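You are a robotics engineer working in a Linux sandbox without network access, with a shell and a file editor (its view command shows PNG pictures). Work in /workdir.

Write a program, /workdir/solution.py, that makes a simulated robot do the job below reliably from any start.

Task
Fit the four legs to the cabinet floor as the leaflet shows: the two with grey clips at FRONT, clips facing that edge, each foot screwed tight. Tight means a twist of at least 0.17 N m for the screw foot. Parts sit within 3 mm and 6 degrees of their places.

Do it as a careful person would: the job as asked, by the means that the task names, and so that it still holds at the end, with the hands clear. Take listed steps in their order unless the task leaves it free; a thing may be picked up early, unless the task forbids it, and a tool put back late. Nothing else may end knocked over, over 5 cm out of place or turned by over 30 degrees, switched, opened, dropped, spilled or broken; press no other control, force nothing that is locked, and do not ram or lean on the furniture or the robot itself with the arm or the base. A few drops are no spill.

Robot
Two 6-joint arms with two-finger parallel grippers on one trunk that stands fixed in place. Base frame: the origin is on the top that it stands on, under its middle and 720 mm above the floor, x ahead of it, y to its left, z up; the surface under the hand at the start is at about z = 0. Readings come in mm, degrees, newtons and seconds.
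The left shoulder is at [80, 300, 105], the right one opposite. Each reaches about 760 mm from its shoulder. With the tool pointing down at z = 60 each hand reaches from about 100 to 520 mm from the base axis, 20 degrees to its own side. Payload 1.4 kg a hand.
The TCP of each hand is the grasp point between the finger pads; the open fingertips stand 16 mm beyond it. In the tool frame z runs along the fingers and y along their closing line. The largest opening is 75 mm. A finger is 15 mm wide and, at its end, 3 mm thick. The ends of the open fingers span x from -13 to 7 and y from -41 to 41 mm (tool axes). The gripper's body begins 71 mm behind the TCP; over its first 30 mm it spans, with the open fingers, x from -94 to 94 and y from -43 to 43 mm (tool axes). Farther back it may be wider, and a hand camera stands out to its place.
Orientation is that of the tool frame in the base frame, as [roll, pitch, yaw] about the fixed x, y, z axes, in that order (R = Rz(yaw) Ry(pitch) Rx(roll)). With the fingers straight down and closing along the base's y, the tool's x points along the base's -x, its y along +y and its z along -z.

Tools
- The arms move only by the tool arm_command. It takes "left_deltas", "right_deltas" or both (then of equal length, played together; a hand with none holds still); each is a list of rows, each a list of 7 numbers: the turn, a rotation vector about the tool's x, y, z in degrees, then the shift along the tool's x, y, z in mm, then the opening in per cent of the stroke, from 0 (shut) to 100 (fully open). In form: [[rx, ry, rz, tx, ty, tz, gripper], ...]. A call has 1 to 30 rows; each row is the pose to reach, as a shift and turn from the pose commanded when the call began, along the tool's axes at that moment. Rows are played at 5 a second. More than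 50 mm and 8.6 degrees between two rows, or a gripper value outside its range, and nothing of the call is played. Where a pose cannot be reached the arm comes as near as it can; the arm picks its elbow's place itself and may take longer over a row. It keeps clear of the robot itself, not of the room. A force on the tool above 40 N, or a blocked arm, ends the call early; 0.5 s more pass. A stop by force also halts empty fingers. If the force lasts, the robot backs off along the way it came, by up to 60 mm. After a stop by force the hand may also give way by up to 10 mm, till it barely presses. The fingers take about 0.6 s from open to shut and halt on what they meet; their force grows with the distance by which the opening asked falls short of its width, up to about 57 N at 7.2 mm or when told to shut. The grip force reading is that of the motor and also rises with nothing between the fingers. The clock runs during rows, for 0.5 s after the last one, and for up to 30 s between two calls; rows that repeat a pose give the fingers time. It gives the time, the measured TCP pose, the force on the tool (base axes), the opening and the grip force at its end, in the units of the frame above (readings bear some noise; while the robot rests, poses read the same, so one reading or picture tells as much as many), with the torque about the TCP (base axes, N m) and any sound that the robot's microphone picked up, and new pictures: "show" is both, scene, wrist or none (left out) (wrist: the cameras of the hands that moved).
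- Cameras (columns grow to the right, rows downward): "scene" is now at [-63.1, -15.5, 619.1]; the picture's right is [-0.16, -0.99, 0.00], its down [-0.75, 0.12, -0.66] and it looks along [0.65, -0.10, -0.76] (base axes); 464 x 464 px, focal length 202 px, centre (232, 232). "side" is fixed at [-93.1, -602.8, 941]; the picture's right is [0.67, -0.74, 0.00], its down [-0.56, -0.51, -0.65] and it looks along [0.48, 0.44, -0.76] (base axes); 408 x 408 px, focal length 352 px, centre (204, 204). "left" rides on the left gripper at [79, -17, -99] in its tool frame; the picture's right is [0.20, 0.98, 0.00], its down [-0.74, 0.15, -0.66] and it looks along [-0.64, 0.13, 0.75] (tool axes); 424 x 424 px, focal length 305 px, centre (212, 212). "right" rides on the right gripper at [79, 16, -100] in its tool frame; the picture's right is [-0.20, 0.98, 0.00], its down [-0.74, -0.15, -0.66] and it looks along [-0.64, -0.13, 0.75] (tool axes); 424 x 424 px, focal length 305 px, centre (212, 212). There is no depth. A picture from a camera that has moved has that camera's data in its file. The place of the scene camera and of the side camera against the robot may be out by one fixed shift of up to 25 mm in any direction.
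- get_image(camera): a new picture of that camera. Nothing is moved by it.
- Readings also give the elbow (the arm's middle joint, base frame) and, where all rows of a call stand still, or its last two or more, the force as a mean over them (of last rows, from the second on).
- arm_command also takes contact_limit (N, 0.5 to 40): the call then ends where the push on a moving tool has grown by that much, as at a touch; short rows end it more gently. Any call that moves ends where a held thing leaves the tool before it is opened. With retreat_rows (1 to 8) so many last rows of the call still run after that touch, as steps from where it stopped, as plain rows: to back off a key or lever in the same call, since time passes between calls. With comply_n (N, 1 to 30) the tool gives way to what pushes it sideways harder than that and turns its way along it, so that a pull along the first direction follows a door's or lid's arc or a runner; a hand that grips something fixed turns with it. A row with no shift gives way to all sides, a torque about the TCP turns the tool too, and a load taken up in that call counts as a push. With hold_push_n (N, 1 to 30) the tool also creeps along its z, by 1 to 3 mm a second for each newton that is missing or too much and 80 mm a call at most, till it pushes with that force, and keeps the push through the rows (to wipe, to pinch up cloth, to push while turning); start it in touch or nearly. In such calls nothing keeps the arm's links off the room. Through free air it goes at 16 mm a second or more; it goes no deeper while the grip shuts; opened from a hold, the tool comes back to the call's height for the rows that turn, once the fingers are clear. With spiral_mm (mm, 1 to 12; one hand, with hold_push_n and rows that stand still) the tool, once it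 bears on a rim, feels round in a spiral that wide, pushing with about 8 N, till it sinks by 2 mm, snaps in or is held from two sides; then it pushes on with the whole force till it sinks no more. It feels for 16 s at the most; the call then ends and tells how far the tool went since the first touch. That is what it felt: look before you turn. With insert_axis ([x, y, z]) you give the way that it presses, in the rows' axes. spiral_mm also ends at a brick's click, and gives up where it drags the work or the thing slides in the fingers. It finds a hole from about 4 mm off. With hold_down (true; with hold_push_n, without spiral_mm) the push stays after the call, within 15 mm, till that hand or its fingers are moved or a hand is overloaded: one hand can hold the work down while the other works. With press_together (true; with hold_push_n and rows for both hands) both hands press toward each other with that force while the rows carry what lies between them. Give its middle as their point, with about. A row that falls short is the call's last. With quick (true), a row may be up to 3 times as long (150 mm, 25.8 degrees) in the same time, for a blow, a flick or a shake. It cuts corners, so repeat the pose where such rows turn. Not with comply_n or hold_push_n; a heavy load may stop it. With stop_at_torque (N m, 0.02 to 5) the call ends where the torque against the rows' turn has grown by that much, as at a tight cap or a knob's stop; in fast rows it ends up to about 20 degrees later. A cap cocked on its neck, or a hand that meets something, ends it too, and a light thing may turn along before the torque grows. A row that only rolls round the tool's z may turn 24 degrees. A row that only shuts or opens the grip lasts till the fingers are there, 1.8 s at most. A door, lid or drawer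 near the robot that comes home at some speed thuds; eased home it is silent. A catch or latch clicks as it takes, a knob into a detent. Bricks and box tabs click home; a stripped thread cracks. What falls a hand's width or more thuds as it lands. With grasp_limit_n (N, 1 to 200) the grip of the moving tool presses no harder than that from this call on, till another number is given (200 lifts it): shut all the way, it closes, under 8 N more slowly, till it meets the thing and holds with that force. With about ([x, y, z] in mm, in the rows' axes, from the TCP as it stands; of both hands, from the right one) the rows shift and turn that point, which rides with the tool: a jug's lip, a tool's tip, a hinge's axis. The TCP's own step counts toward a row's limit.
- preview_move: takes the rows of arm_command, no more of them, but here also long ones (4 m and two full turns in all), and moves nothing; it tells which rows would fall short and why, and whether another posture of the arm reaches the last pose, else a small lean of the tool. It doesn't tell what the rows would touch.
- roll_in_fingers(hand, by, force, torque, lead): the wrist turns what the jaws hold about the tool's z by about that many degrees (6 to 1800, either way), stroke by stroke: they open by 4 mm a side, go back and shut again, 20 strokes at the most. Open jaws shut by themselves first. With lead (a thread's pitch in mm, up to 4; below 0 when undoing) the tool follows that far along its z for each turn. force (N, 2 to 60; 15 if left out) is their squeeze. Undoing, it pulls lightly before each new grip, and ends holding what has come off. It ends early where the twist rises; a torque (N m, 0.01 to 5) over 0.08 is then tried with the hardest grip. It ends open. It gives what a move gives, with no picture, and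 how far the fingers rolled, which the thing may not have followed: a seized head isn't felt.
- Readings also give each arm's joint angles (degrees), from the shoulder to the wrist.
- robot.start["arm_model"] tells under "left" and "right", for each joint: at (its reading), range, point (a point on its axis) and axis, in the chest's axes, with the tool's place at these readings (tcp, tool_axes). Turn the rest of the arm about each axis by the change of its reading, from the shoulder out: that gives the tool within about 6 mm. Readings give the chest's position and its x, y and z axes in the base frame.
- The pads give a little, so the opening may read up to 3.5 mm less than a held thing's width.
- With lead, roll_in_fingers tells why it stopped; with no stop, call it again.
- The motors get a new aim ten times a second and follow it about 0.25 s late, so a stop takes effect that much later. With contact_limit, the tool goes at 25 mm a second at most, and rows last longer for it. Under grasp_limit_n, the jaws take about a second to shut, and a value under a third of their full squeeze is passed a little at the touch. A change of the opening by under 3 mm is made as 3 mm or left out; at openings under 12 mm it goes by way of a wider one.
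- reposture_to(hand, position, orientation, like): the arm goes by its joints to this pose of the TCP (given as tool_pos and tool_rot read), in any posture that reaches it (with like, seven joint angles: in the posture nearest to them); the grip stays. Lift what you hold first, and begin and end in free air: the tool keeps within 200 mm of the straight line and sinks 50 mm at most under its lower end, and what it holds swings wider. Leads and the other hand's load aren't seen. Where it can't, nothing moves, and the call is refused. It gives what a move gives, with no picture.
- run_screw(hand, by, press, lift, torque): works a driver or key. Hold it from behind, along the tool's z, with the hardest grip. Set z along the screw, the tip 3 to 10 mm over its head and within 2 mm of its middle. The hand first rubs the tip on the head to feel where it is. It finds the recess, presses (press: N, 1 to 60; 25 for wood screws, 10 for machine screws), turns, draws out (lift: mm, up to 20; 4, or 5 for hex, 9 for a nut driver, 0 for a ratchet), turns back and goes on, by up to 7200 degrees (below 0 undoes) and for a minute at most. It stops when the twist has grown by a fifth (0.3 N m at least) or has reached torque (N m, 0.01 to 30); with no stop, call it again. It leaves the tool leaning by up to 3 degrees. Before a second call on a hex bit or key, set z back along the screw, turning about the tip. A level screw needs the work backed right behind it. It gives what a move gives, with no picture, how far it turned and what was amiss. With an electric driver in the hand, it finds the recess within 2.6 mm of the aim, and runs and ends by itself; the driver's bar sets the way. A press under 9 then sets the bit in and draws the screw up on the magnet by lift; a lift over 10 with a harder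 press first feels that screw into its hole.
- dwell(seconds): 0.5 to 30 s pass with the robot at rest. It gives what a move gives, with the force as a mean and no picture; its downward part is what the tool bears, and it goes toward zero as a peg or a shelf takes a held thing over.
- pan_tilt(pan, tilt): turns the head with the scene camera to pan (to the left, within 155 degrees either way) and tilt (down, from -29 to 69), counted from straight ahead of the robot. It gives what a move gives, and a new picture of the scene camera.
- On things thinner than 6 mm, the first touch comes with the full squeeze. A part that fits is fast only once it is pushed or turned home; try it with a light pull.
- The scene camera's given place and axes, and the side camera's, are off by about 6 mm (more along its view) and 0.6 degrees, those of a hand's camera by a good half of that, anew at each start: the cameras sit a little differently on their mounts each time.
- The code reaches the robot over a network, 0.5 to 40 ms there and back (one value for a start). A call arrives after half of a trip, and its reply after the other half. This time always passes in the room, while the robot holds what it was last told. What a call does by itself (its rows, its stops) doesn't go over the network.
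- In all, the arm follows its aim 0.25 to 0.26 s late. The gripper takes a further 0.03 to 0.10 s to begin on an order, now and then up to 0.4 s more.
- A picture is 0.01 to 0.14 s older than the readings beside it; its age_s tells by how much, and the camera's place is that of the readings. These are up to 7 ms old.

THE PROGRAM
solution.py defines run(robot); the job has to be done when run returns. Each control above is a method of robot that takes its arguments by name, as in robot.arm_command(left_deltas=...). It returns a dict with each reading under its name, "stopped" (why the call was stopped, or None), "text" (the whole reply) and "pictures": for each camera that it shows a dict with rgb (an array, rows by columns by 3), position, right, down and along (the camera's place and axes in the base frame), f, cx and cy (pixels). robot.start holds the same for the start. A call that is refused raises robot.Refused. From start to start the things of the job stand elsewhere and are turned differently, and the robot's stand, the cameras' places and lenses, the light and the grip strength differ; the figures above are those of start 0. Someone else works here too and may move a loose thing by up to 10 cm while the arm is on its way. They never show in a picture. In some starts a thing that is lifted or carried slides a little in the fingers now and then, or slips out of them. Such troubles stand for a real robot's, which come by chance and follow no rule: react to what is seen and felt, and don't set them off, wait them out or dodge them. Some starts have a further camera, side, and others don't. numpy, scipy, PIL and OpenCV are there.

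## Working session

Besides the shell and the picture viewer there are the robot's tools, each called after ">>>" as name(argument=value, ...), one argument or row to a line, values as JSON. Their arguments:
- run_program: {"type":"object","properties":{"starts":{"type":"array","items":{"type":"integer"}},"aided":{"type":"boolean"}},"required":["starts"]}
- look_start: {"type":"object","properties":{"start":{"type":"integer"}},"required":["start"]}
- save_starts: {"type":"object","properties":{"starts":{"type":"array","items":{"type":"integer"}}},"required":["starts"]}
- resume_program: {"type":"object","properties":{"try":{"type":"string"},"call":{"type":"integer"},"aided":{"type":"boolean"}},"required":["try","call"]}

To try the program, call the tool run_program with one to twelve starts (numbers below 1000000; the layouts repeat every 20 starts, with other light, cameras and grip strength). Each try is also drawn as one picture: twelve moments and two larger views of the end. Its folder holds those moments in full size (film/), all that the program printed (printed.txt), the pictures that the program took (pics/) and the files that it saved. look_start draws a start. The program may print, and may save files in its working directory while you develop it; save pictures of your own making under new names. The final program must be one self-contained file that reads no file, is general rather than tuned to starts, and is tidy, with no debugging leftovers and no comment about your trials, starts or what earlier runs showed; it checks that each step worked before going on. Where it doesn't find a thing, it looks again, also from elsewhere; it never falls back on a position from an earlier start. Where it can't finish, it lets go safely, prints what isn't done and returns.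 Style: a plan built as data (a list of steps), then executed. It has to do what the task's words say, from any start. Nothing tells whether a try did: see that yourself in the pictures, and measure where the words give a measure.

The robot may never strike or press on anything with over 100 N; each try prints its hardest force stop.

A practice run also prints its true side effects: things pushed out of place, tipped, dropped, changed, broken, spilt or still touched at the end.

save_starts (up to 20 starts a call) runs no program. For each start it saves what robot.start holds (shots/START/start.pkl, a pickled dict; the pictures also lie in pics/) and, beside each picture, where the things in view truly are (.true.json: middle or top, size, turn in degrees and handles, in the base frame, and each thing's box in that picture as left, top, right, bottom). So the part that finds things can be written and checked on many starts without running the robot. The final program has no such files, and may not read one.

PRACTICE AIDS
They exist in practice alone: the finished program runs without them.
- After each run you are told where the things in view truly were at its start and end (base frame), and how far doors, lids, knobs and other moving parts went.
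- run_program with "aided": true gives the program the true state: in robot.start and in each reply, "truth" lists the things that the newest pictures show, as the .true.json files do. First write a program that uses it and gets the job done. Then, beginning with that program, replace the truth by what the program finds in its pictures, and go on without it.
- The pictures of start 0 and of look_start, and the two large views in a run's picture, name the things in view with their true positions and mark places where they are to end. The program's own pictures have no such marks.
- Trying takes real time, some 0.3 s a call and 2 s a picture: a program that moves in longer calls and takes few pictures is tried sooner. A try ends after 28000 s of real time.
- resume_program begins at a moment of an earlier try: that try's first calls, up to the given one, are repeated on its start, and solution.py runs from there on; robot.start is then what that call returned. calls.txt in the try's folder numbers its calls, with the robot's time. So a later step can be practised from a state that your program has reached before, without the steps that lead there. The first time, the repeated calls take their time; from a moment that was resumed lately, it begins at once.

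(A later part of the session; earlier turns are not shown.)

```bash
cd /workdir && ls -la . src dev runs && wc -l src/* dev/*.py && cat src/a_geometry.py
```

```text
.:
total 68
drwxr-xr-x  8 agent agent  4096 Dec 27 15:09 .
drwxr-xr-x 22 root  root   4096 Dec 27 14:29 ..
drwxr-xr-x  2 agent agent  4096 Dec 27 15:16 dev
drwxr-xr-x  2 agent agent  4096 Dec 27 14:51 pics
drwxr-xr-x  9 agent agent  4096 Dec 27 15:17 runs
drwxr-xr-x 22 agent agent  4096 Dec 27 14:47 shots
-rw-r--r--  1 agent agent 30914 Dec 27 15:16 solution.py
drwxr-xr-x  2 agent agent  4096 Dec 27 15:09 src
drwxr-xr-x  3 agent agent  4096 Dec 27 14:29 start0
-rw-r--r--  1 agent agent   771 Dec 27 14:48 tools_list.py

dev:
total 204
drwxr-xr-x 2 agent agent  4096 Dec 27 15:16 .
drwxr-xr-x 8 agent agent  4096 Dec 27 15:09 ..
-rw-r--r-- 1 agent agent  1289 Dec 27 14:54 base.py
-rw-r--r-- 1 agent agent  1001 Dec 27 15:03 cal0.py
-rw-r--r-- 1 agent agent  2855 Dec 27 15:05 cal1.py
-rw-r--r-- 1 agent agent  1366 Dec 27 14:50 ex1.py
-rw-r--r-- 1 agent agent  1007 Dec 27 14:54 ex2.py
-rw-r--r-- 1 agent agent  2181 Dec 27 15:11 ex3.py
-rw-r--r-- 1 agent agent  2020 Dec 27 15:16 ex4.py
-rw-r--r-- 1 agent agent  1047 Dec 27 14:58 fing0.py
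-rw-r--r-- 1 agent agent  2726 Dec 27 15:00 fing1.py
-rw-r--r-- 1 agent agent  2318 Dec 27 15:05 fing2.py
-rw-r--r-- 1 agent agent  2181 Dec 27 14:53 geo0.py
-rw-r--r-- 1 agent agent   927 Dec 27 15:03 geo1.pkl
-rw-r--r-- 1 agent agent  4236 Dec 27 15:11 hand0.py
-rw-r--r-- 1 agent agent  1602 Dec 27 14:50 kin.py
-rw-r--r-- 1 agent agent  7589 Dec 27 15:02 kit0.py
-rw-r--r-- 1 agent agent  1584 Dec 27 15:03 kit1.py
-rw-r--r-- 1 agent agent  1343 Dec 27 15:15 lib.py
-rw-r--r-- 1 agent agent   710 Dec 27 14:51 mont.py
-rw-r--r-- 1 agent agent 27675 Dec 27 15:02 poses.pkl
-rw-r--r-- 1 agent agent 69556 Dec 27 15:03 poses1.pkl
-rw-r--r-- 1 agent agent   536 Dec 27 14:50 reach.py
-rw-r--r-- 1 agent agent   467 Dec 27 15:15 t2.py
-rw-r--r-- 1 agent agent  1176 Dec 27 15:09 t_panel.py
-rw-r--r-- 1 agent agent  1819 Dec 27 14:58 vis0.py
-rw-r--r-- 1 agent agent   631 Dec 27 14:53 zoom.py

runs:
total 36
drwxr-xr-x 9 agent agent 4096 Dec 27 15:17 .
drwxr-xr-x 8 agent agent 4096 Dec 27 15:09 ..
drwxr-xr-x 4 agent agent 4096 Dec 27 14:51 002_start0
drwxr-xr-x 4 agent agent 4096 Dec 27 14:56 003_start0
drwxr-xr-x 4 agent agent 4096 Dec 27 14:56 003_start1
drwxr-xr-x 4 agent agent 4096 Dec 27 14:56 003_start10
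drwxr-xr-x 4 agent agent 4096 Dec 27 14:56 003_start3
drwxr-xr-x 4 agent agent 4096 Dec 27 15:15 004_start0
drwxr-xr-x 4 agent agent 4096 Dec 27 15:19 005_start0

src:
total 36
drwxr-xr-x 2 agent agent  4096 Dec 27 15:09 .
drwxr-xr-x 8 agent agent  4096 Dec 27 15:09 ..
-rw-r--r-- 1 agent agent  6818 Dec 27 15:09 a_geometry.py
-rw-r--r-- 1 agent agent 13893 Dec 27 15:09 b_vision.py
-rw-r--r-- 1 agent agent  3947 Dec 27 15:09 c_arm.py
  190 src/a_geometry.py
  255 src/b_vision.py
   75 src/c_arm.py
   22 dev/base.py
   14 dev/cal0.py
   39 dev/cal1.py
   24 dev/ex1.py
   20 dev/ex2.py
   35 dev/ex3.py
   30 dev/ex4.py
   15 dev/fing0.py
   55 dev/fing1.py
   35 dev/fing2.py
   25 dev/geo0.py
   63 dev/hand0.py
   33 dev/kin.py
  121 dev/kit0.py
   25 dev/kit1.py
   23 dev/lib.py
   16 dev/mont.py
   12 dev/reach.py
    6 dev/t2.py
   17 dev/t_panel.py
   33 dev/vis0.py
   11 dev/zoom.py
 1194 total
"""Fits four legs and their screw feet to a cabinet floor, in the order of the leaflet.

Lengths are in mm, angles in degrees, poses are 4 x 4 matrices. The arms' readings are some
degrees out, so each arm first measures its own errors against the panel with its hand camera.
Every part is then found by fitting its outline to a picture.
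"""
from collections import namedtuple
from dataclasses import dataclass

import cv2
import numpy as np
from scipy.ndimage import map_coordinates
from scipy.optimize import least_squares

# ---------------------------------------------------------------------------- poses


def rotation(vector):
    return cv2.Rodrigues(np.radians(np.asarray(vector, float)))[0]


def turn_of(matrix):
    return np.degrees(cv2.Rodrigues(np.ascontiguousarray(matrix[:3, :3]))[0].ravel())


def pose(position=(0, 0, 0), axes=np.eye(3)):
    result = np.eye(4)
    result[:3, :3], result[:3, 3] = axes, position
    return result


def spin(angle):
    return pose(axes=rotation([0, 0, angle]))


def nudge(step):
    """The pose for a rotation vector followed by a shift."""
    return pose(step[3:6], rotation(step[:3]))


def inverse(frame):
    return pose(-frame[:3, :3].T @ frame[:3, 3], frame[:3, :3].T)


def step_between(first, second):
    """The turn and shift, in the axes of the first pose, that lead to the second."""
    change = inverse(first) @ second
    return np.r_[turn_of(change), change[:3, 3]]


def carry(frame, points):
    return np.asarray(points, float) @ frame[:3, :3].T + frame[:3, 3]


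def raised(frame, height):
    return pose((0, 0, height)) @ frame


def heading_of(frame):
    return np.degrees(np.arctan2(frame[1, 0], frame[0, 0]))


def tilt_of(frame):
    return np.degrees(np.arccos(np.clip(frame[2, 2], -1, 1)))


def hand_pose(position, heading, lean):
    """Fingers down, the camera looking toward heading, the fingertips leaning that way too."""
    axes = rotation([0, 0, heading]) @ rotation([0, -lean, 0]) @ np.diag([-1.0, 1, -1])
    return pose(position, axes)


def unit(vectors):
    return vectors / (np.linalg.norm(vectors, axis=-1, keepdims=True) + 1e-9)


# ---------------------------------------------------------------------------- shapes of the kit

BOARD_TOP, PANEL_TOP, SOCKET_TOP = 12.0, 30.0, 51.0
PANEL_HALF = (120.0, 132.0)          # the panel's x runs from its FRONT edge to its back
SOCKETS = [(x, y) for x in (-75.0, 75.0) for y in (-90.0, 90.0)]
LEG_LENGTH, LEG_WIDTH, PEG_LENGTH = 90.0, 32.0, 18.0
FOOT_LENGTH, HEAD_WIDTH, HEAD_BOTTOM, HEAD_MIDDLE = 42.5, 52.0, 30.0, 35.5

BACKGROUND, DARK, GREY, BLOCKED = range(4)
Solid = namedtuple("Solid", "corners tone")                  # convex
Mark = namedtuple("Mark", "corners solid outside_brighter")  # flat polygon on top of a solid
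Shape = namedtuple("Shape", "solids marks")


def ring(radius, z, middle=(0, 0), count=40):
    angle = np.arange(count) * 2 * np.pi / count
    return np.c_[middle[0] + radius * np.cos(angle), middle[1] + radius * np.sin(angle),
                 np.full(count, float(z))]


def drum(radius, bottom, top, middle=(0, 0)):
    return np.vstack([ring(radius, bottom, middle), ring(radius, top, middle)])


def box(xs, ys, zs):
    return np.array([(x, y, z) for z in zs for x in xs for y in ys], float)


def square(half, zs, middle=(0, 0)):
    return box((-half, half), (-half, half), zs) + [*middle, 0]


def panel_shape():
    solids, marks = [], []
    for x, y in SOCKETS:
        for dx, dy in ((26, 0), (-26, 0), (0, 26), (0, -26)):
            marks.append(Mark(ring(3.4, 33.9, (x + dx, y + dy), 16), len(solids), -1))
        solids.append(Solid(drum(32.85, PANEL_TOP, 32.4, (x, y)), DARK))
        marks.append(Mark(square(13.45, [SOCKET_TOP], (x, y)), len(solids), 1))
        solids.append(Solid(square(17.1, (33, SOCKET_TOP), (x, y)), DARK))
    return Shape(solids, marks)


def leg_shape(clip):
    solids = [Solid(drum(15.85, 52, LEG_LENGTH + 0.3), DARK), Solid(drum(15.85, 22, 37), DARK),
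              Solid(drum(18.85, 19, 22.5), DARK), Solid(square(13, (0, PEG_LENGTH)), DARK)]
    if clip:
        solids += [Solid(drum(18.6, 37, 52), GREY),
                   Solid(box((-28, -24.2), (-19.7, 19.7), (32, 57.5)), GREY)]
    else:
        solids[:2] = Solid(drum(15.85, 22, LEG_LENGTH + 0.3), DARK),
    return Shape(solids, [Mark(ring(11.25, LEG_LENGTH - 0.5), 0, 1)])


SHAPES = {
    "panel": panel_shape(),
    "clip leg": leg_shape(True),
    "plain leg": leg_shape(False),
    "foot": Shape([Solid(drum(25.6, 29.6, 40.4), DARK), Solid(drum(22, 40.4, FOOT_LENGTH), DARK),
                   Solid(drum(10, 0, HEAD_BOTTOM), DARK)], []),
}


def panel_border():
    """Points on the edge of the panel's top, and for each the way out of the panel."""
    points, outward = [], []
    for axis in (0, 1):
        for side in (-1, 1):
            for along in np.arange(6 - PANEL_HALF[1 - axis], PANEL_HALF[1 - axis], 6):
                points.append(np.roll([side * PANEL_HALF[axis], along], axis))
                outward.append(np.roll([side, 0], axis))
    return np.c_[points, np.full(len(points), PANEL_TOP)], np.c_[outward, np.zeros(len(points))]


BORDER, BORDER_OUT = panel_border()


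@dataclass(eq=False)
class Part:
    """A part's z runs up its axis from its lower end; a clip faces along -x."""
    kind: str
    pose: np.ndarray

    @property
    def place(self):
        return self.pose[:3, 3]


# ---------------------------------------------------------------------------- shape of the gripper

# The corners of a finger that outline it for the hand camera: tool x, depth from the pad, tool z.
FINGER_OUTLINE = np.array([(-51.6, 2.33, -38.0), (-6.13, -0.24, 13.37), (6.85, 0.47, 15.89),
                           (6.85, 2.52, 15.89), (7.06, 7.44, -12.59), (7.22, 19.64, -42.0)])
FINGER_EDGES = [(0, 1, np.linspace(0.1, 0.93, 14)), (1, 2, np.linspace(0.2, 0.8, 4)),
                (3, 4, np.linspace(0.15, 0.85, 6)), (4, 5, np.linspace(0.1, 0.9, 12))]
FINGER_SECTIONS = [box((-7, 7), (0, 3), [16]), box((-28, 7), (0, 8), [-12]),
                   box((-70, 14), (0, 32), [-70])]
GRIPPER_BODY = box((-50, 22), (-90, 90), (-90, -61))


def finger_solids(width):
    return [(np.vstack(FINGER_SECTIONS[i:i + 2]) + [0, width / 2, 0]) * [1, side, 1]
            for side in (-1, 1) for i in (0, 1)]


def finger_edges(width):
    """Points on the outlines of both fingers, with the way the outline runs at each."""
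    points = np.array([FINGER_OUTLINE[a] * (1 - t) + FINGER_OUTLINE[b] * t
                       for a, b, spread in FINGER_EDGES for t in spread]) + [0, width / 2, 0]
    ways = np.array([FINGER_OUTLINE[b] - FINGER_OUTLINE[a]
                     for a, b, spread in FINGER_EDGES for _ in spread])
    return np.vstack([points, points * [1, -1, 1]]), np.vstack([ways, ways * [-1, 1, -1]])
```

```bash
cd /workdir && cat src/b_vision.py src/c_arm.py
```

```text
# ---------------------------------------------------------------------------- pictures

SHADE, BLUE = 0, 1     # channels: black plastic is darkest in one, white and grey stand out in the other
Edges = namedtuple("Edges", "points normals signs channels")
Fit = namedtuple("Fit", "pose support count information")


class View:
    """A picture with the pose of its camera and, for a hand camera, of the gripper in it."""

    def __init__(self, picture, camera=None, tool=None, width=None):
        self.rgb = picture["rgb"].astype(np.float32)
        self.focal = picture["f"]
        self.centre = np.array([picture["cx"], picture["cy"]]) - 0.5
        self.size = np.array(self.rgb.shape[1::-1])
        self.camera = camera_pose(picture) if camera is None else camera
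        self.tool, self.width = tool, width
        gain = 200 / max(np.percentile(self.rgb[..., 1], 95), 60)
        self.channels = [cv2.GaussianBlur(self.rgb @ np.float32(mix) * gain, (0, 0), 0.6)
                         for mix in ((0.4, 0.7, -0.1), (0, 0.2, 0.8))]

    def local(self, points):
        return carry(inverse(self.camera), points)

    def pixels(self, local):
        return self.centre + self.focal * local[..., :2] / np.maximum(local[..., 2:], 1)

    def project(self, points):
        return self.pixels(self.local(points))

    def inside(self, pixels, margin=5):
        return ((pixels > margin) & (pixels < self.size - 1 - margin)).all(-1)

    def lookup(self, image, pixels):
        index = np.clip(np.rint(pixels), 0, self.size - 1).astype(int)
        return image[index[..., 1], index[..., 0]]

    def paint(self, image, points, value):
        local = self.local(points)
        if local[:, 2].min() > 15:
            hull = cv2.convexHull(np.rint(self.pixels(local) * 16).astype(np.int32))
            cv2.fillConvexPoly(image, hull, value, shift=4)

    def gripper_mask(self, fingers=True):
        mask = np.zeros(self.rgb.shape[:2], np.uint8)
        if self.tool is not None:
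            for solid in [GRIPPER_BODY] + (finger_solids(self.width) if fingers else []):
                self.paint(mask, carry(self.tool, solid), 1)
        return cv2.dilate(mask, np.ones((7, 7), np.uint8)) > 0

    def find_edges(self, pixels, normals, signs, channels, reach):
        """Offset along each normal of the likeliest edge, and a weight for its contrast."""
        steps = np.arange(-reach - 1.5, reach + 1.51, 0.5)
        spots = (pixels[:, None, None] + steps[:, None, None] * normals[:, None, None]
                 + np.array([-1, 0, 1])[:, None] * (normals[:, ::-1] * [1, -1])[:, None, None])
        profile = np.zeros(spots.shape[:2])
        for index, image in enumerate(self.channels):
            chosen = spots[channels == index]
            profile[channels == index] = map_coordinates(
                image, [chosen[..., 1], chosen[..., 0]], order=1, mode="nearest").mean(-1)
        slope = profile[:, 2:] - profile[:, :-2]
        slope = np.where(signs[:, None] == 0, abs(slope), slope * signs[:, None])
        before, at, after, steps = slope[:, :-2], slope[:, 1:-1], slope[:, 2:], steps[2:-2]
        score = at * (at >= before) * (at >= after) * np.exp(-0.6 * (steps / reach) ** 2)
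        best = np.arange(len(pixels)), score.argmax(1)
        bend = np.minimum(before[best] - 2 * at[best] + after[best], -1e-6)
        offset = steps[best[1]] + np.clip(0.25 * (before[best] - after[best]) / bend, -0.5, 0.5)
        return offset, np.clip(at[best] / 12, 0, 1) * (score[best] > 3)


def camera_pose(picture):
    axes = np.array([picture["right"], picture["down"], picture["along"]]).T
    return pose(picture["position"], rotation(turn_of(axes)))


def outline(view, corners, spacing=3.5):
    """Points along the outline of a convex solid, with the outward normals in the picture."""
    local = view.local(corners)
    if local[:, 2].min() < 25:
        return np.zeros((0, 3)), np.zeros((0, 2))
    pixels = view.pixels(local)
    first = cv2.convexHull(pixels.astype(np.float32), returnPoints=False)[:, 0]
    second = np.roll(first, -1)
    sides = pixels[second] - pixels[first]
    ends = np.r_[0, np.cumsum(np.linalg.norm(sides, axis=1) + 1e-6)]
    spots = np.arange(spacing / 2, ends[-1], spacing)
    side = np.searchsorted(ends, spots) - 1
    share = ((spots - ends[side]) / np.diff(ends)[side])[:, None]
    near, far = (1 - share) / local[first[side], 2:], share / local[second[side], 2:]
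    points = (corners[first[side]] * near + corners[second[side]] * far) / (near + far)
    normals = unit(sides[side, ::-1] * [1, -1])
    normals *= np.sign(((pixels[first[side]] - pixels.mean(0)) * normals).sum(1))[:, None]
    return points, normals


def visible_edges(view, part, frame, others, held):
    """The edges of a part at the pose frame that should show as a step in brightness."""
    shape = SHAPES[part.kind]
    own = [(carry(frame, solid.corners), solid.tone) for solid in shape.solids]
    solids = own + [(carry(other.pose, solid.corners), solid.tone)
                    for other in others if other is not part for solid in SHAPES[other.kind].solids]
    tones = np.array([tone for _, tone in solids] + [BLOCKED, BACKGROUND])
    nothing, gripper = len(tones) - 1, len(tones) - 2
    owner = np.full(view.rgb.shape[:2], nothing, np.uint8)
    order = np.argsort([-np.linalg.norm(corners.mean(0) - view.camera[:3, 3]) for corners, _ in solids])
    for index in order:
        view.paint(owner, solids[index][0], int(index))
    mask = view.gripper_mask()
    if held:
        mask &= (owner >= len(own)) | view.gripper_mask(fingers=False)
    owner[mask] = gripper

    found = []

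    def keep(points, normals, good, sign, channel):
        good = good & view.inside(view.project(points))
        found.append((points[good], normals[good], np.broadcast_to(sign, good.shape)[good],
                      np.full(good.sum(), channel)))

    def owners(points, normals, *distances):
        pixels = view.project(points)
        return [view.lookup(owner, pixels + distance * normals) for distance in distances]

    for index, (corners, tone) in enumerate(own):
        points, normals = outline(view, corners)
        inner, outer, beyond = owners(points, normals, -1.5, 2, 4.5)
        good = (inner == index) & (tones[outer] == tones[beyond])
        if tone == DARK:
            keep(points, normals, good & (tones[outer] == BACKGROUND), 1, SHADE)
            keep(points, normals, good & (tones[outer] == GREY), 1, BLUE)
        else:
            keep(points, normals, good & (tones[outer] == BACKGROUND), 0, BLUE)
            keep(points, normals, good & (tones[outer] == DARK), -1, BLUE)
    for mark in shape.marks:
        corners = carry(frame, mark.corners)
        if unit(view.camera[:3, 3] - corners[0]) @ frame[:3, 2] > 0.3:
            points, normals = outline(view, corners)
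            inner, outer = owners(points, normals, -2, 1.5)
            keep(points, normals, (inner == mark.solid) & (outer == mark.solid),
                 mark.outside_brighter, SHADE)
    if part.kind == "panel":
        points, outward = carry(frame, BORDER), BORDER_OUT @ frame[:3, :3].T
        pixels = view.project(points)
        normals = unit(view.project(points + np.cross(outward, frame[:3, 2])) - pixels)[:, ::-1] * [1, -1]
        normals *= np.sign(((view.project(points + outward) - pixels) * normals).sum(1))[:, None]
        clear = np.all([found_owner == nothing for found_owner in owners(points, normals, -5, 0, 5)], 0)
        keep(points, normals, clear & (view.local(points)[:, 2] > 30), -1, BLUE)
    return Edges(*[np.concatenate(column) for column in zip(*found)])


def rough_steps(view, edges, pivot, spread, count):
    """The small moves about pivot that put the outline best on the steps in the picture."""
    chosen = np.flatnonzero(edges.signs != 0)
    chosen = chosen[::max(1, len(chosen) // 120)]
    points, normals = carry(inverse(pivot), edges.points[chosen]), edges.normals[chosen]
    to_camera, free = inverse(view.camera) @ pivot, ~view.gripper_mask(fingers=False)
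    random = np.random.default_rng(0)
    steps = random.normal(size=(2500, 6)) * spread * 1.3
    for gap, scatter in ((6, 0.3), (4, 0.15), (3, 0.07), (2, 0)):
        turns = np.array([rotation(step[:3]) for step in steps])
        pixels = view.pixels(carry(to_camera, points @ turns.transpose(0, 2, 1) + steps[:, None, 3:]))
        blurred = np.dstack([cv2.GaussianBlur(image, (0, 0), gap / 2) for image in view.channels])
        contrast = (view.lookup(blurred, pixels + gap * normals) - view.lookup(blurred, pixels - gap * normals))
        contrast = contrast[:, np.arange(len(chosen)), edges.channels[chosen]] * edges.signs[chosen]
        seen = view.inside(pixels) & view.lookup(free, pixels)
        score = (np.tanh(contrast / 40) * seen).mean(1) - 0.004 * ((steps / spread) ** 2).sum(1)
        best = steps[np.argsort(-score)[:30]]
        steps = np.vstack([best, np.repeat(best, 30, 0) + random.normal(size=(900, 6)) * spread * scatter])
    return best[:count]


def fit_part(view, part, others, spread, pivot=None, held=False, search=True):
    """Fits a part's pose to a picture. spread: how far it may have turned and shifted about pivot."""
    pivot = part.pose if pivot is None else pivot
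    spread, relative = np.asarray(spread, float), inverse(pivot) @ part.pose
    edges = visible_edges(view, part, part.pose, others, held)
    if len(edges.points) < 12:
        return Fit(part.pose, 0.0, 0, None)
    starts = [np.zeros(6), *(rough_steps(view, edges, pivot, spread, 1) if search else [])]
    fits = []
    for step in starts:
        for reach in (7, 5, 3, 2, 2):
            frame = pivot @ nudge(step) @ relative
            edges = visible_edges(view, part, frame, others, held)
            if len(edges.points) < 12:
                break
            pixels = view.project(edges.points)
            offset, weight = view.find_edges(pixels, edges.normals, edges.signs, edges.channels, reach)
            points = carry(inverse(pivot @ nudge(step)), edges.points)
            slopes = np.array([((view.project(carry(pivot @ nudge(step + small), points)) - pixels)
                                * edges.normals).sum(1) / 0.01 for small in np.eye(6) * 0.01]).T
            change = np.zeros(6)
            for _ in range(5):
                miss = offset - slopes @ change
                trust = weight / (1 + (miss * 4 / reach) ** 2)
                information = slopes.T @ (slopes * trust[:, None])
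                change = np.linalg.solve(information + np.diag(spread ** -2),
                                         slopes.T @ (offset * trust) - step / spread ** 2)
            step = step + change
        else:
            support = np.mean((abs(miss) < 1) * np.minimum(2 * weight, 1))
            fits.append(Fit(pivot @ nudge(step) @ relative, support, len(miss), information))
    return max(fits, key=lambda fit: fit.support * fit.count ** 0.25, default=Fit(part.pose, 0.0, 0, None))


def fit_mount(views, mount):
    """The camera's place on the gripper, from the fingers' outlines; also the root of its information."""
    spread, step = np.array([0.2, 0.2, 0.2, 2.2, 2.2, 4.0]), np.zeros(6)
    for reach in (22, 18, 14, 10, 7, 5, 3, 3):
        information, pull = np.diag(spread ** -2), -step / spread ** 2
        for view in views:
            points, ways = finger_edges(view.width)

            def seen(change, points=points, view=view):
                return view.pixels(carry(inverse(mount @ nudge(change)), points))

            pixels = seen(step)
            normals = unit(seen(step, points + 0.01 * ways) - pixels)[:, ::-1] * [1, -1]
            offset, weight = view.find_edges(pixels, normals, np.ones(len(pixels)),
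                                             np.full(len(pixels), SHADE), reach)
            weight *= view.inside(pixels) / (1 + (offset * 4 / reach) ** 2) * 6 / len(views)
            slopes = np.array([((seen(step + small) - pixels) * normals).sum(1) / 0.01
                               for small in np.eye(6) * 0.01]).T
            information = information + slopes.T @ (slopes * weight[:, None])
            pull = pull + slopes.T @ (offset * weight)
        step = step + np.linalg.solve(information, pull)
    return mount @ nudge(step), np.linalg.cholesky(information).T


def find_panel(view):
    """The panel in a picture from afar: a white rectangle with four black sockets. Returns pose, score."""
    cell = 3.0
    xs, ys = np.arange(-100, 850, cell), np.arange(-650, 650, cell)
    grid = np.stack([*np.meshgrid(xs, ys, indexing="ij"), np.full((len(xs), len(ys)), 34.0)], -1)
    pixels = view.project(grid).astype(np.float32)
    plan = cv2.remap(view.channels[BLUE], pixels[..., 0], pixels[..., 1], cv2.INTER_LINEAR, borderValue=90)
    offsets = np.arange(-62, 63) * cell
    patch = np.stack([*np.meshgrid(offsets, offsets, indexing="ij"), np.zeros((len(offsets),) * 2)], -1)
    best = (-1.0, None)
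    for heading in np.arange(-90, 90, 3.0):
        local = abs(carry(spin(-heading), patch)[..., :2])
        template = np.where((local < PANEL_HALF).all(-1), 1.0, 0.4)
        template[np.linalg.norm(local - np.abs(SOCKETS[0]), axis=-1) < 33] = 0
        mask = (local < np.add(PANEL_HALF, 15)).all(-1)
        template = ((template - template[mask].mean()) * mask).astype(np.float32)
        mask = mask.astype(np.float32)
        total, squares = (cv2.matchTemplate(image, mask, cv2.TM_CCORR) for image in (plan, plan ** 2))
        scatter = np.sqrt(np.maximum(squares - total ** 2 / mask.sum(), 100 * mask.sum()))
        score = cv2.matchTemplate(plan, template, cv2.TM_CCORR) / scatter / np.linalg.norm(template)
        _, peak, _, (column, row) = cv2.minMaxLoc(score)
        if peak > best[0]:
            best = peak, pose((xs[row + 62], ys[column + 62], 0)) @ spin(heading)
    return best[1], best[0]


# ---------------------------------------------------------------------------- the arms

JOINTS = [0, 1, 3, 4, 5, 6]      # the readings list a seventh joint that this arm lacks
ERROR_SPREAD = np.array([3.0] * 6 + [0.6, 0.6, 2.0, 20.0, 20.0, 5.0])    # joint zeros, then the base


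def read_pose(reading, hand):
    roll, pitch, yaw = reading[hand + "_tool_rot"]
    axes = rotation([0, 0, yaw]) @ rotation([0, pitch, 0]) @ rotation([roll, 0, 0])
    return pose(reading[hand + "_tool_pos"], axes)


class Linkage:
    """An arm's kinematics, with the errors that lie between its readings and the true poses."""

    def __init__(self, start, hand):
        model = start["arm_model"][hand]
        chest = pose(start["chest position"], np.array(start["chest axes"]).T)
        self.hand = hand
        self.rest = np.array(model["at"])[JOINTS]
        self.low, self.high = np.array(model["range"])[JOINTS].T
        self.points = carry(chest, np.array(model["point"])[JOINTS])
        self.axes = unit(np.array(model["axis"])[JOINTS] @ chest[:3, :3].T)
        self.tool = chest @ pose(model["tcp"], rotation(turn_of(np.array(model["tool_axes"]).T)))
        self.errors = np.zeros(12)
        self.mount = inverse(read_pose(start, hand)) @ camera_pose(start["pictures"][hand])
        self.mount_prior = None
        self.sightings = []

    def angles(self, reading):
        return np.array(reading[self.hand + "_joint angles"])[JOINTS]

    def forward(self, angles, errors=np.zeros(12)):
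        """The tool's pose, and the axis and a point of each joint."""
        frame = pose(self.points[0]) @ nudge(errors[6:]) @ pose(-self.points[0])
        axes, points = [], []
        for axis, point, angle in zip(self.axes, self.points, angles + errors[:6] - self.rest):
            axes.append(frame[:3, :3] @ axis)
            points.append(frame[:3, :3] @ point + frame[:3, 3])
            turn = rotation(axis * angle)
            frame = frame @ pose(point - turn @ point, turn)
        return frame @ self.tool, np.array(axes), np.array(points)

    def true_pose(self, reading, errors=None):
        angles = self.angles(reading)
        bent = self.forward(angles, self.errors if errors is None else errors)[0]
        return bent @ inverse(self.forward(angles)[0]) @ read_pose(reading, self.hand)

    def solve(self, target, seed=None):
        """Joint readings for a true pose, and how far they stay from the limits (below 0: out of reach)."""
        angles = np.array(self.rest if seed is None else seed, float)
        for _ in range(40):
            frame, axes, points = self.forward(angles, self.errors)
            miss = np.r_[turn_of(target[:3, :3] @ frame[:3, :3].T) * 3, target[:3, 3] - frame[:3, 3]]
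            if np.linalg.norm(miss) < 0.02:
                return angles, min((angles - self.low).min(), (self.high - angles).min())
            slopes = np.c_[axes * 3, np.radians(np.cross(axes, frame[:3, 3] - points))].T
            change = np.linalg.solve(slopes.T @ slopes + 0.02 * np.eye(6), slopes.T @ miss)
            angles = np.clip(angles + change * min(1, 25 / abs(change).max()), self.low - 40, self.high + 40)
        return angles, -99.0

    def calibrate(self):
        """Fits the errors and the camera's mount to the sightings: (reading, true camera pose)."""
        mount, root = self.mount_prior

        def misses(values):
            seen = [step_between(self.true_pose(reading, values[:12]) @ mount @ nudge(values[12:]), camera)
                    / [0.12, 0.12, 0.12, 0.6, 0.6, 0.6] for reading, camera in self.sightings]
            return np.concatenate(seen + [values[:12] / ERROR_SPREAD, root @ values[12:]])

        result = least_squares(misses, np.r_[self.errors, np.zeros(6)], loss="soft_l1", f_scale=2)
        self.errors, self.mount = result.x[:12], mount @ nudge(result.x[12:])
        return np.sqrt(np.mean(result.fun[:6 * len(self.sightings)].reshape(-1, 6) ** 2, axis=1))
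```

```bash
cd /workdir && cat dev/hand0.py dev/ex3.py dev/ex4.py dev/lib.py
```

```text
import pickle,time
np.set_printoptions(suppress=True,linewidth=200,precision=2)
LOG=open('log.txt','w')
def log(*a): print(*a,file=LOG,flush=True)
class Rec:
    def __init__(s,robot): s.robot=robot; s.start=robot.start; s.Refused=robot.Refused; s.calls=[('start',{},robot.start)]
    def __getattr__(s,n):
        def f(**kw):
            r=getattr(s.robot,n)(**kw); s.calls.append((n,kw,r)); return r
        return f
    def save(s): pickle.dump(s.calls,open('rec.pkl','wb'))
def extra(r): return ' | '.join(l for l in r['text'].split('\n') if not l.startswith(('left_','right_','chest','head','clock')) and 'joints allow' not in l)
class Hand:
    def __init__(s,robot,name,link=None):
        s.robot,s.name,s.link,s.reading,s.opening=robot,name,link or Linkage(robot.start,name),robot.start,100
        s.aim=read_pose(s.reading,name)
    @property
    def pose(s): return s.link.true_pose(s.reading)
    @property
    def width(s): return s.reading[s.name+'_width']
    def note(s,tag,target=None):
        r=s.reading;n=s.name; P=s.pose
        log(len(s.robot.calls)-1,tag,'t',r['clock'],'at',P[:3,3],'' if target is None else f'err {turn_of(P[:3,:3]@target[:3,:3].T)} {P[:3,3]-target[:3,3]}','F',r[n+'_ft_force'],r[n+'_moment'],'w',r[n+'_width'],r[n+'_gripper_force'],r['stopped'] or '',extra(r))
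    def rows(s,rows,show='none',**kw):
        s.reading=s.robot.arm_command(**{s.name+'_deltas':[[*map(float,r),float(s.opening)] for r in rows]},show=show,**kw); s.aim=s.aim@nudge(np.array(rows[-1]))
    def move(s,*targets,pace=40,wait=0,free=True,tag='move',**kw):
        if free: s.aim=read_pose(s.reading,s.name)
        q=s.link.angles(s.reading); last=s.aim; rows=[]
        for T in targets:
            q,room=s.link.solve(T,q)
            if room<0: log('out of reach',room,q)
            G=s.link.forward(q)[0]; d=step_between(last,G); n=int(max(1,np.ceil(np.linalg.norm(d[:3])/8),np.ceil(np.linalg.norm(d[3:])/pace)))
            rows+=[step_between(s.aim,last@nudge(d*k/n)) for k in range(1,n+1)]; last=G
        s.rows(rows+rows[-1:]*wait,**kw); s.note(tag,targets[-1])
    def grip(s,opening,**kw):
        s.opening=opening; s.rows([np.zeros(6)]*1,**kw); s.note('grip')
    def view(s):
        if s.name not in s.reading.get('pictures',{}): s.reading={**s.reading,**s.robot.get_image(camera=s.name)}
        T=s.pose; return View(s.reading['pictures'][s.name],T@s.link.mount,T,s.width)
    def viewpoint(s,target,heading,lean,distance):
        T=hand_pose((0,0,0),heading,lean); spot=carry(T@s.link.mount,unit(np.array([0,-.25,1]))*distance)
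        return pose(target-spot)@T
def calibrate(h,panel):
    to=panel.place[:2]-h.link.points[0,:2]; radial=np.degrees(np.arctan2(to[1],to[0])); shots=[]
    for dh,lean,dist,back in((0,15,300,20),(45,10,270,50),(10,0,250,70),(-45,15,300,50),(-10,25,320,0)):
        for extra_lean in range(0,30,5):
            T=h.viewpoint(np.r_[panel.place[:2]-unit(to)*back,30],radial+dh,lean+extra_lean,dist); T[2,3]=max(T[2,3],150)
            if h.link.solve(T)[1]>2: break
        else: continue
        h.move(T,show='wrist',wait=1,tag='cal'); shots.append(h.reading)
    h.link.mount_prior=fit_mount([View(r['pictures'][h.name],width=r[h.name+'_width']) for r in shots],h.link.mount); h.link.mount=h.link.mount_prior[0]
    for r in shots:
        T=h.link.true_pose(r); v=View(r['pictures'][h.name],T@h.link.mount,T,r[h.name+'_width'])
        f=fit_part(v,panel,[],[3,3,3,16,16,6],pose(v.camera[:3,3])); log('cal',round(f.support,2),f.count)
        if f.support>.7: h.link.sightings.append((r,panel.pose@inverse(f.pose)@v.camera))
    log('cal',h.link.calibrate(),h.link.errors)
def truth_parts(r):
    out=[]
    for t in r['truth']:
        k={'cabinet floor panel':'panel','plain leg':'plain leg','plinth clip leg':'clip leg','screw foot':'foot'}.get(t['name'])
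        if k: out.append(Part(k,pose((t['centre'][0]+5*(k=='clip leg'),t['centre'][1],0 if k=='panel' else 12))))
    return sorted(out,key=lambda p:(p.kind!='panel',p.kind,p.place[1]))
def tr(r,name): return [(t['centre'],t['yaw'],t['tilt'],t['foot_top_z'],{k:v for k,v in t.items() if k not in('name','centre','yaw','tilt','foot_top_z','size','box')}) for t in r.get('truth',[]) if name in t['name']]
def run(robot):
    robot=Rec(robot)
    try: go(robot)
    finally: robot.save()
def go(robot):
    parts=truth_parts(robot.start); panel=parts[0]; h=Hand(robot,'right'); calibrate(h,panel)
    pickle.dump(h.link.__dict__,open('link.pkl','wb'))
    for kind,sock in(('clip leg',(-75,-90)),('plain leg',(75,-90))):
        leg=[p for p in parts if p.kind==kind][0]
        G=hand_pose((0,0,66),20,17)
        h.move(raised(leg.pose@G,75),show='wrist',wait=1)
        f=fit_part(h.view(),leg,parts,[.3,.3,3,4,4,1]); log('leg',f.support,f.count,step_between(leg.pose,f.pose)); leg.pose=f.pose
        T=pose(leg.place)@G
        h.move(raised(T,45),T,pace=25,wait=1)
        for i in range(3): h.move(T,wait=1,tag='fine')
        h.grip(0,show='wrist'); log(tr(h.reading,kind))
        hold=inverse(h.pose)@leg.pose
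        h.move(raised(h.pose,30),raised(h.pose,75),pace=20,show='wrist',free=False); log(tr(h.reading,kind))
        seat=panel.pose@pose((*sock,33))
        for T in (pose((0,70,50))@seat,raised(seat,26)):
            h.move(T@inverse(hold),show='wrist',wait=1); log(tr(h.reading,kind))
            v=h.view(); leg.pose=v.tool@hold
            f=fit_part(v,leg,parts,[3,3,3,2,2,2],leg.pose@pose((0,0,66)),held=True); log('held',f.support,f.count,step_between(leg.pose,f.pose),'world',f.pose[:3,3],turn_of(f.pose)); leg.pose=f.pose; hold=inverse(v.tool)@f.pose
            f=fit_part(v,panel,parts,[.2,.2,.4,1.5,1.5,1],seat); log('panel',f.support,f.count,step_between(seat,f.pose@inverse(panel.pose)@seat))
        seat=f.pose@pose((*sock,33))
        for i in range(2): h.move(raised(seat,21)@inverse(hold),wait=1,tag='fine')
        for z in (18,15,12,8,4,0,-3,-6,-9,-12):
            h.move(raised(seat,z)@inverse(hold),wait=2,free=False,tag=f'down {z}',show='wrist' if z in(12,0,-12) else 'none')
            log(tr(h.reading,kind)) if z in(12,0,-12) else 0
            if h.reading['stopped']: break
        h.move(h.pose,free=False,tag='relax')
        h.move(raised(h.pose,3),free=False,tag='pull',wait=2)
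        h.move(h.pose,free=False,tag='relax')
        h.grip(100); leg.pose=seat
        h.move(raised(h.pose,50),show='wrist'); log(tr(h.reading,kind))
def run(robot):
    robot=Rec(robot)
    try: go(robot)
    finally: robot.save()
def go(robot):
    st=pickle.load(open('/workdir/shots/0/start.pkl','rb'))
    L=Linkage(st,'right'); L.__dict__.update(pickle.load(open('/workdir/runs/004_start0/link.pkl','rb'))); pickle.dump(L.__dict__,open('link.pkl','wb'))
    h=Hand(robot,'right',L); panel=Part('panel',pose((325,-75,0)))
    leg=Part('plain leg',pose((400,-165,33)))
    T=leg.pose@hand_pose((0,0,70),20,17)
    h.move(T,wait=1); h.grip(0); T=h.pose
    for z in (2,4,6,9):
        h.move(raised(T,z),free=False,wait=2,tag=f'pull {z}',show='wrist' if z==9 else 'none')
    log(tr(h.reading,'plain'))
    h.move(raised(T,-3),free=False,wait=2); h.move(T,free=False); h.grip(100); h.move(raised(T,60))
    foot=Part('foot',pose((260,-330,12))); G=hand_pose((0,0,HEAD_MIDDLE),20,15)@pose((5,0,2))
    h.move(raised(foot.pose@G,115)); h.move(raised(foot.pose@G,50),show='wrist',wait=1)
    f=fit_part(h.view(),foot,[panel],[.3,.3,.1,4,4,.7]); log('foot',f.support,f.count,step_between(foot.pose,f.pose))
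    T=foot.pose@G; h.move(T,pace=25,wait=1); h.move(T,wait=1); h.grip(0,show='wrist')
    hold=inverse(h.pose)@foot.pose
    h.move(raised(h.pose,30),raised(h.pose,125),free=False,show='wrist'); log(tr(h.reading,'foot'))
    mouth=pose((250,-165,123))
    h.move(raised(pose((30,70,0))@mouth,10)@inverse(hold),show='wrist',wait=1); log(tr(h.reading,'foot'))
    h.move(raised(mouth,6)@inverse(hold),wait=1); h.move(raised(mouth,4)@inverse(hold),wait=1,show='wrist'); log(tr(h.reading,'foot'))
    for z in (0,-4,-8,-12,-16,-20,-24,-28,-32):
        h.move(raised(mouth,z)@inverse(hold),wait=2,free=False,tag=f'down {z}')
        if h.reading['right_ft_force'][2]>8: break
    h.move(raised(mouth,z)@inverse(hold),wait=1,free=False,show='both'); log(tr(h.reading,'foot'))
    for a in (-20,-40,-60,-80,-100):
        h.move(*[raised(mouth,z)@spin(b)@inverse(hold) for b in(a+13.3,a+6.7,a)],wait=2,free=False,tag=f'turn {a}',show='wrist'); log(tr(h.reading,'foot'))
import glob,pickle,sys,time
sys.path.insert(0,'/workdir/dev')
exec(''.join(open(f).read() for f in sorted(glob.glob('/workdir/src/[a-y]_*.py'))))
np.set_printoptions(suppress=True,linewidth=200,precision=2)
def draw(view,items,others=(),k=1.5,crop=None,gamma=.7):
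    im=(255*(view.rgb[:,:,::-1]/255.)**gamma).astype(np.uint8); x0,y0,x1,y1=crop or (0,0,*view.size)
    im=cv2.resize(im[y0:y1,x0:x1],None,fx=k,fy=k,interpolation=cv2.INTER_CUBIC)
    for part,frame,held in items:
        e=visible_edges(view,part,frame,others,held)
        if not len(e.points): continue
        p=view.project(e.points); off,w=view.find_edges(p,e.normals,e.signs,e.channels,2)
        for a,o,ww in zip(p,off,w): cv2.circle(im,tuple(((a+.5-[x0,y0])*k*16-8).astype(int)),14,(0,255,0) if ww>.3 and abs(o)<1 else (0,0,255),-1,cv2.LINE_AA,4)
    return im
def sheet(ims,cols,out='/workdir/pics/m.png'):
    ims=list(ims)
    while len(ims)%cols: ims.append(ims[0]*0)
    cv2.imwrite(out,np.vstack([np.hstack(ims[i:i+cols]) for i in range(0,len(ims),cols)]))
def load(D,h=None):
    calls=pickle.load(open(D+'/rec.pkl','rb'))
    if h is None: return calls
    L=Linkage(calls[0][2],h); L.__dict__.update(pickle.load(open(D+'/link.pkl','rb'))); return calls,L
def hview(r,L):
    T=L.true_pose(r); return View(r['pictures'][L.hand],T@L.mount,T,r[L.hand+'_width'])
```

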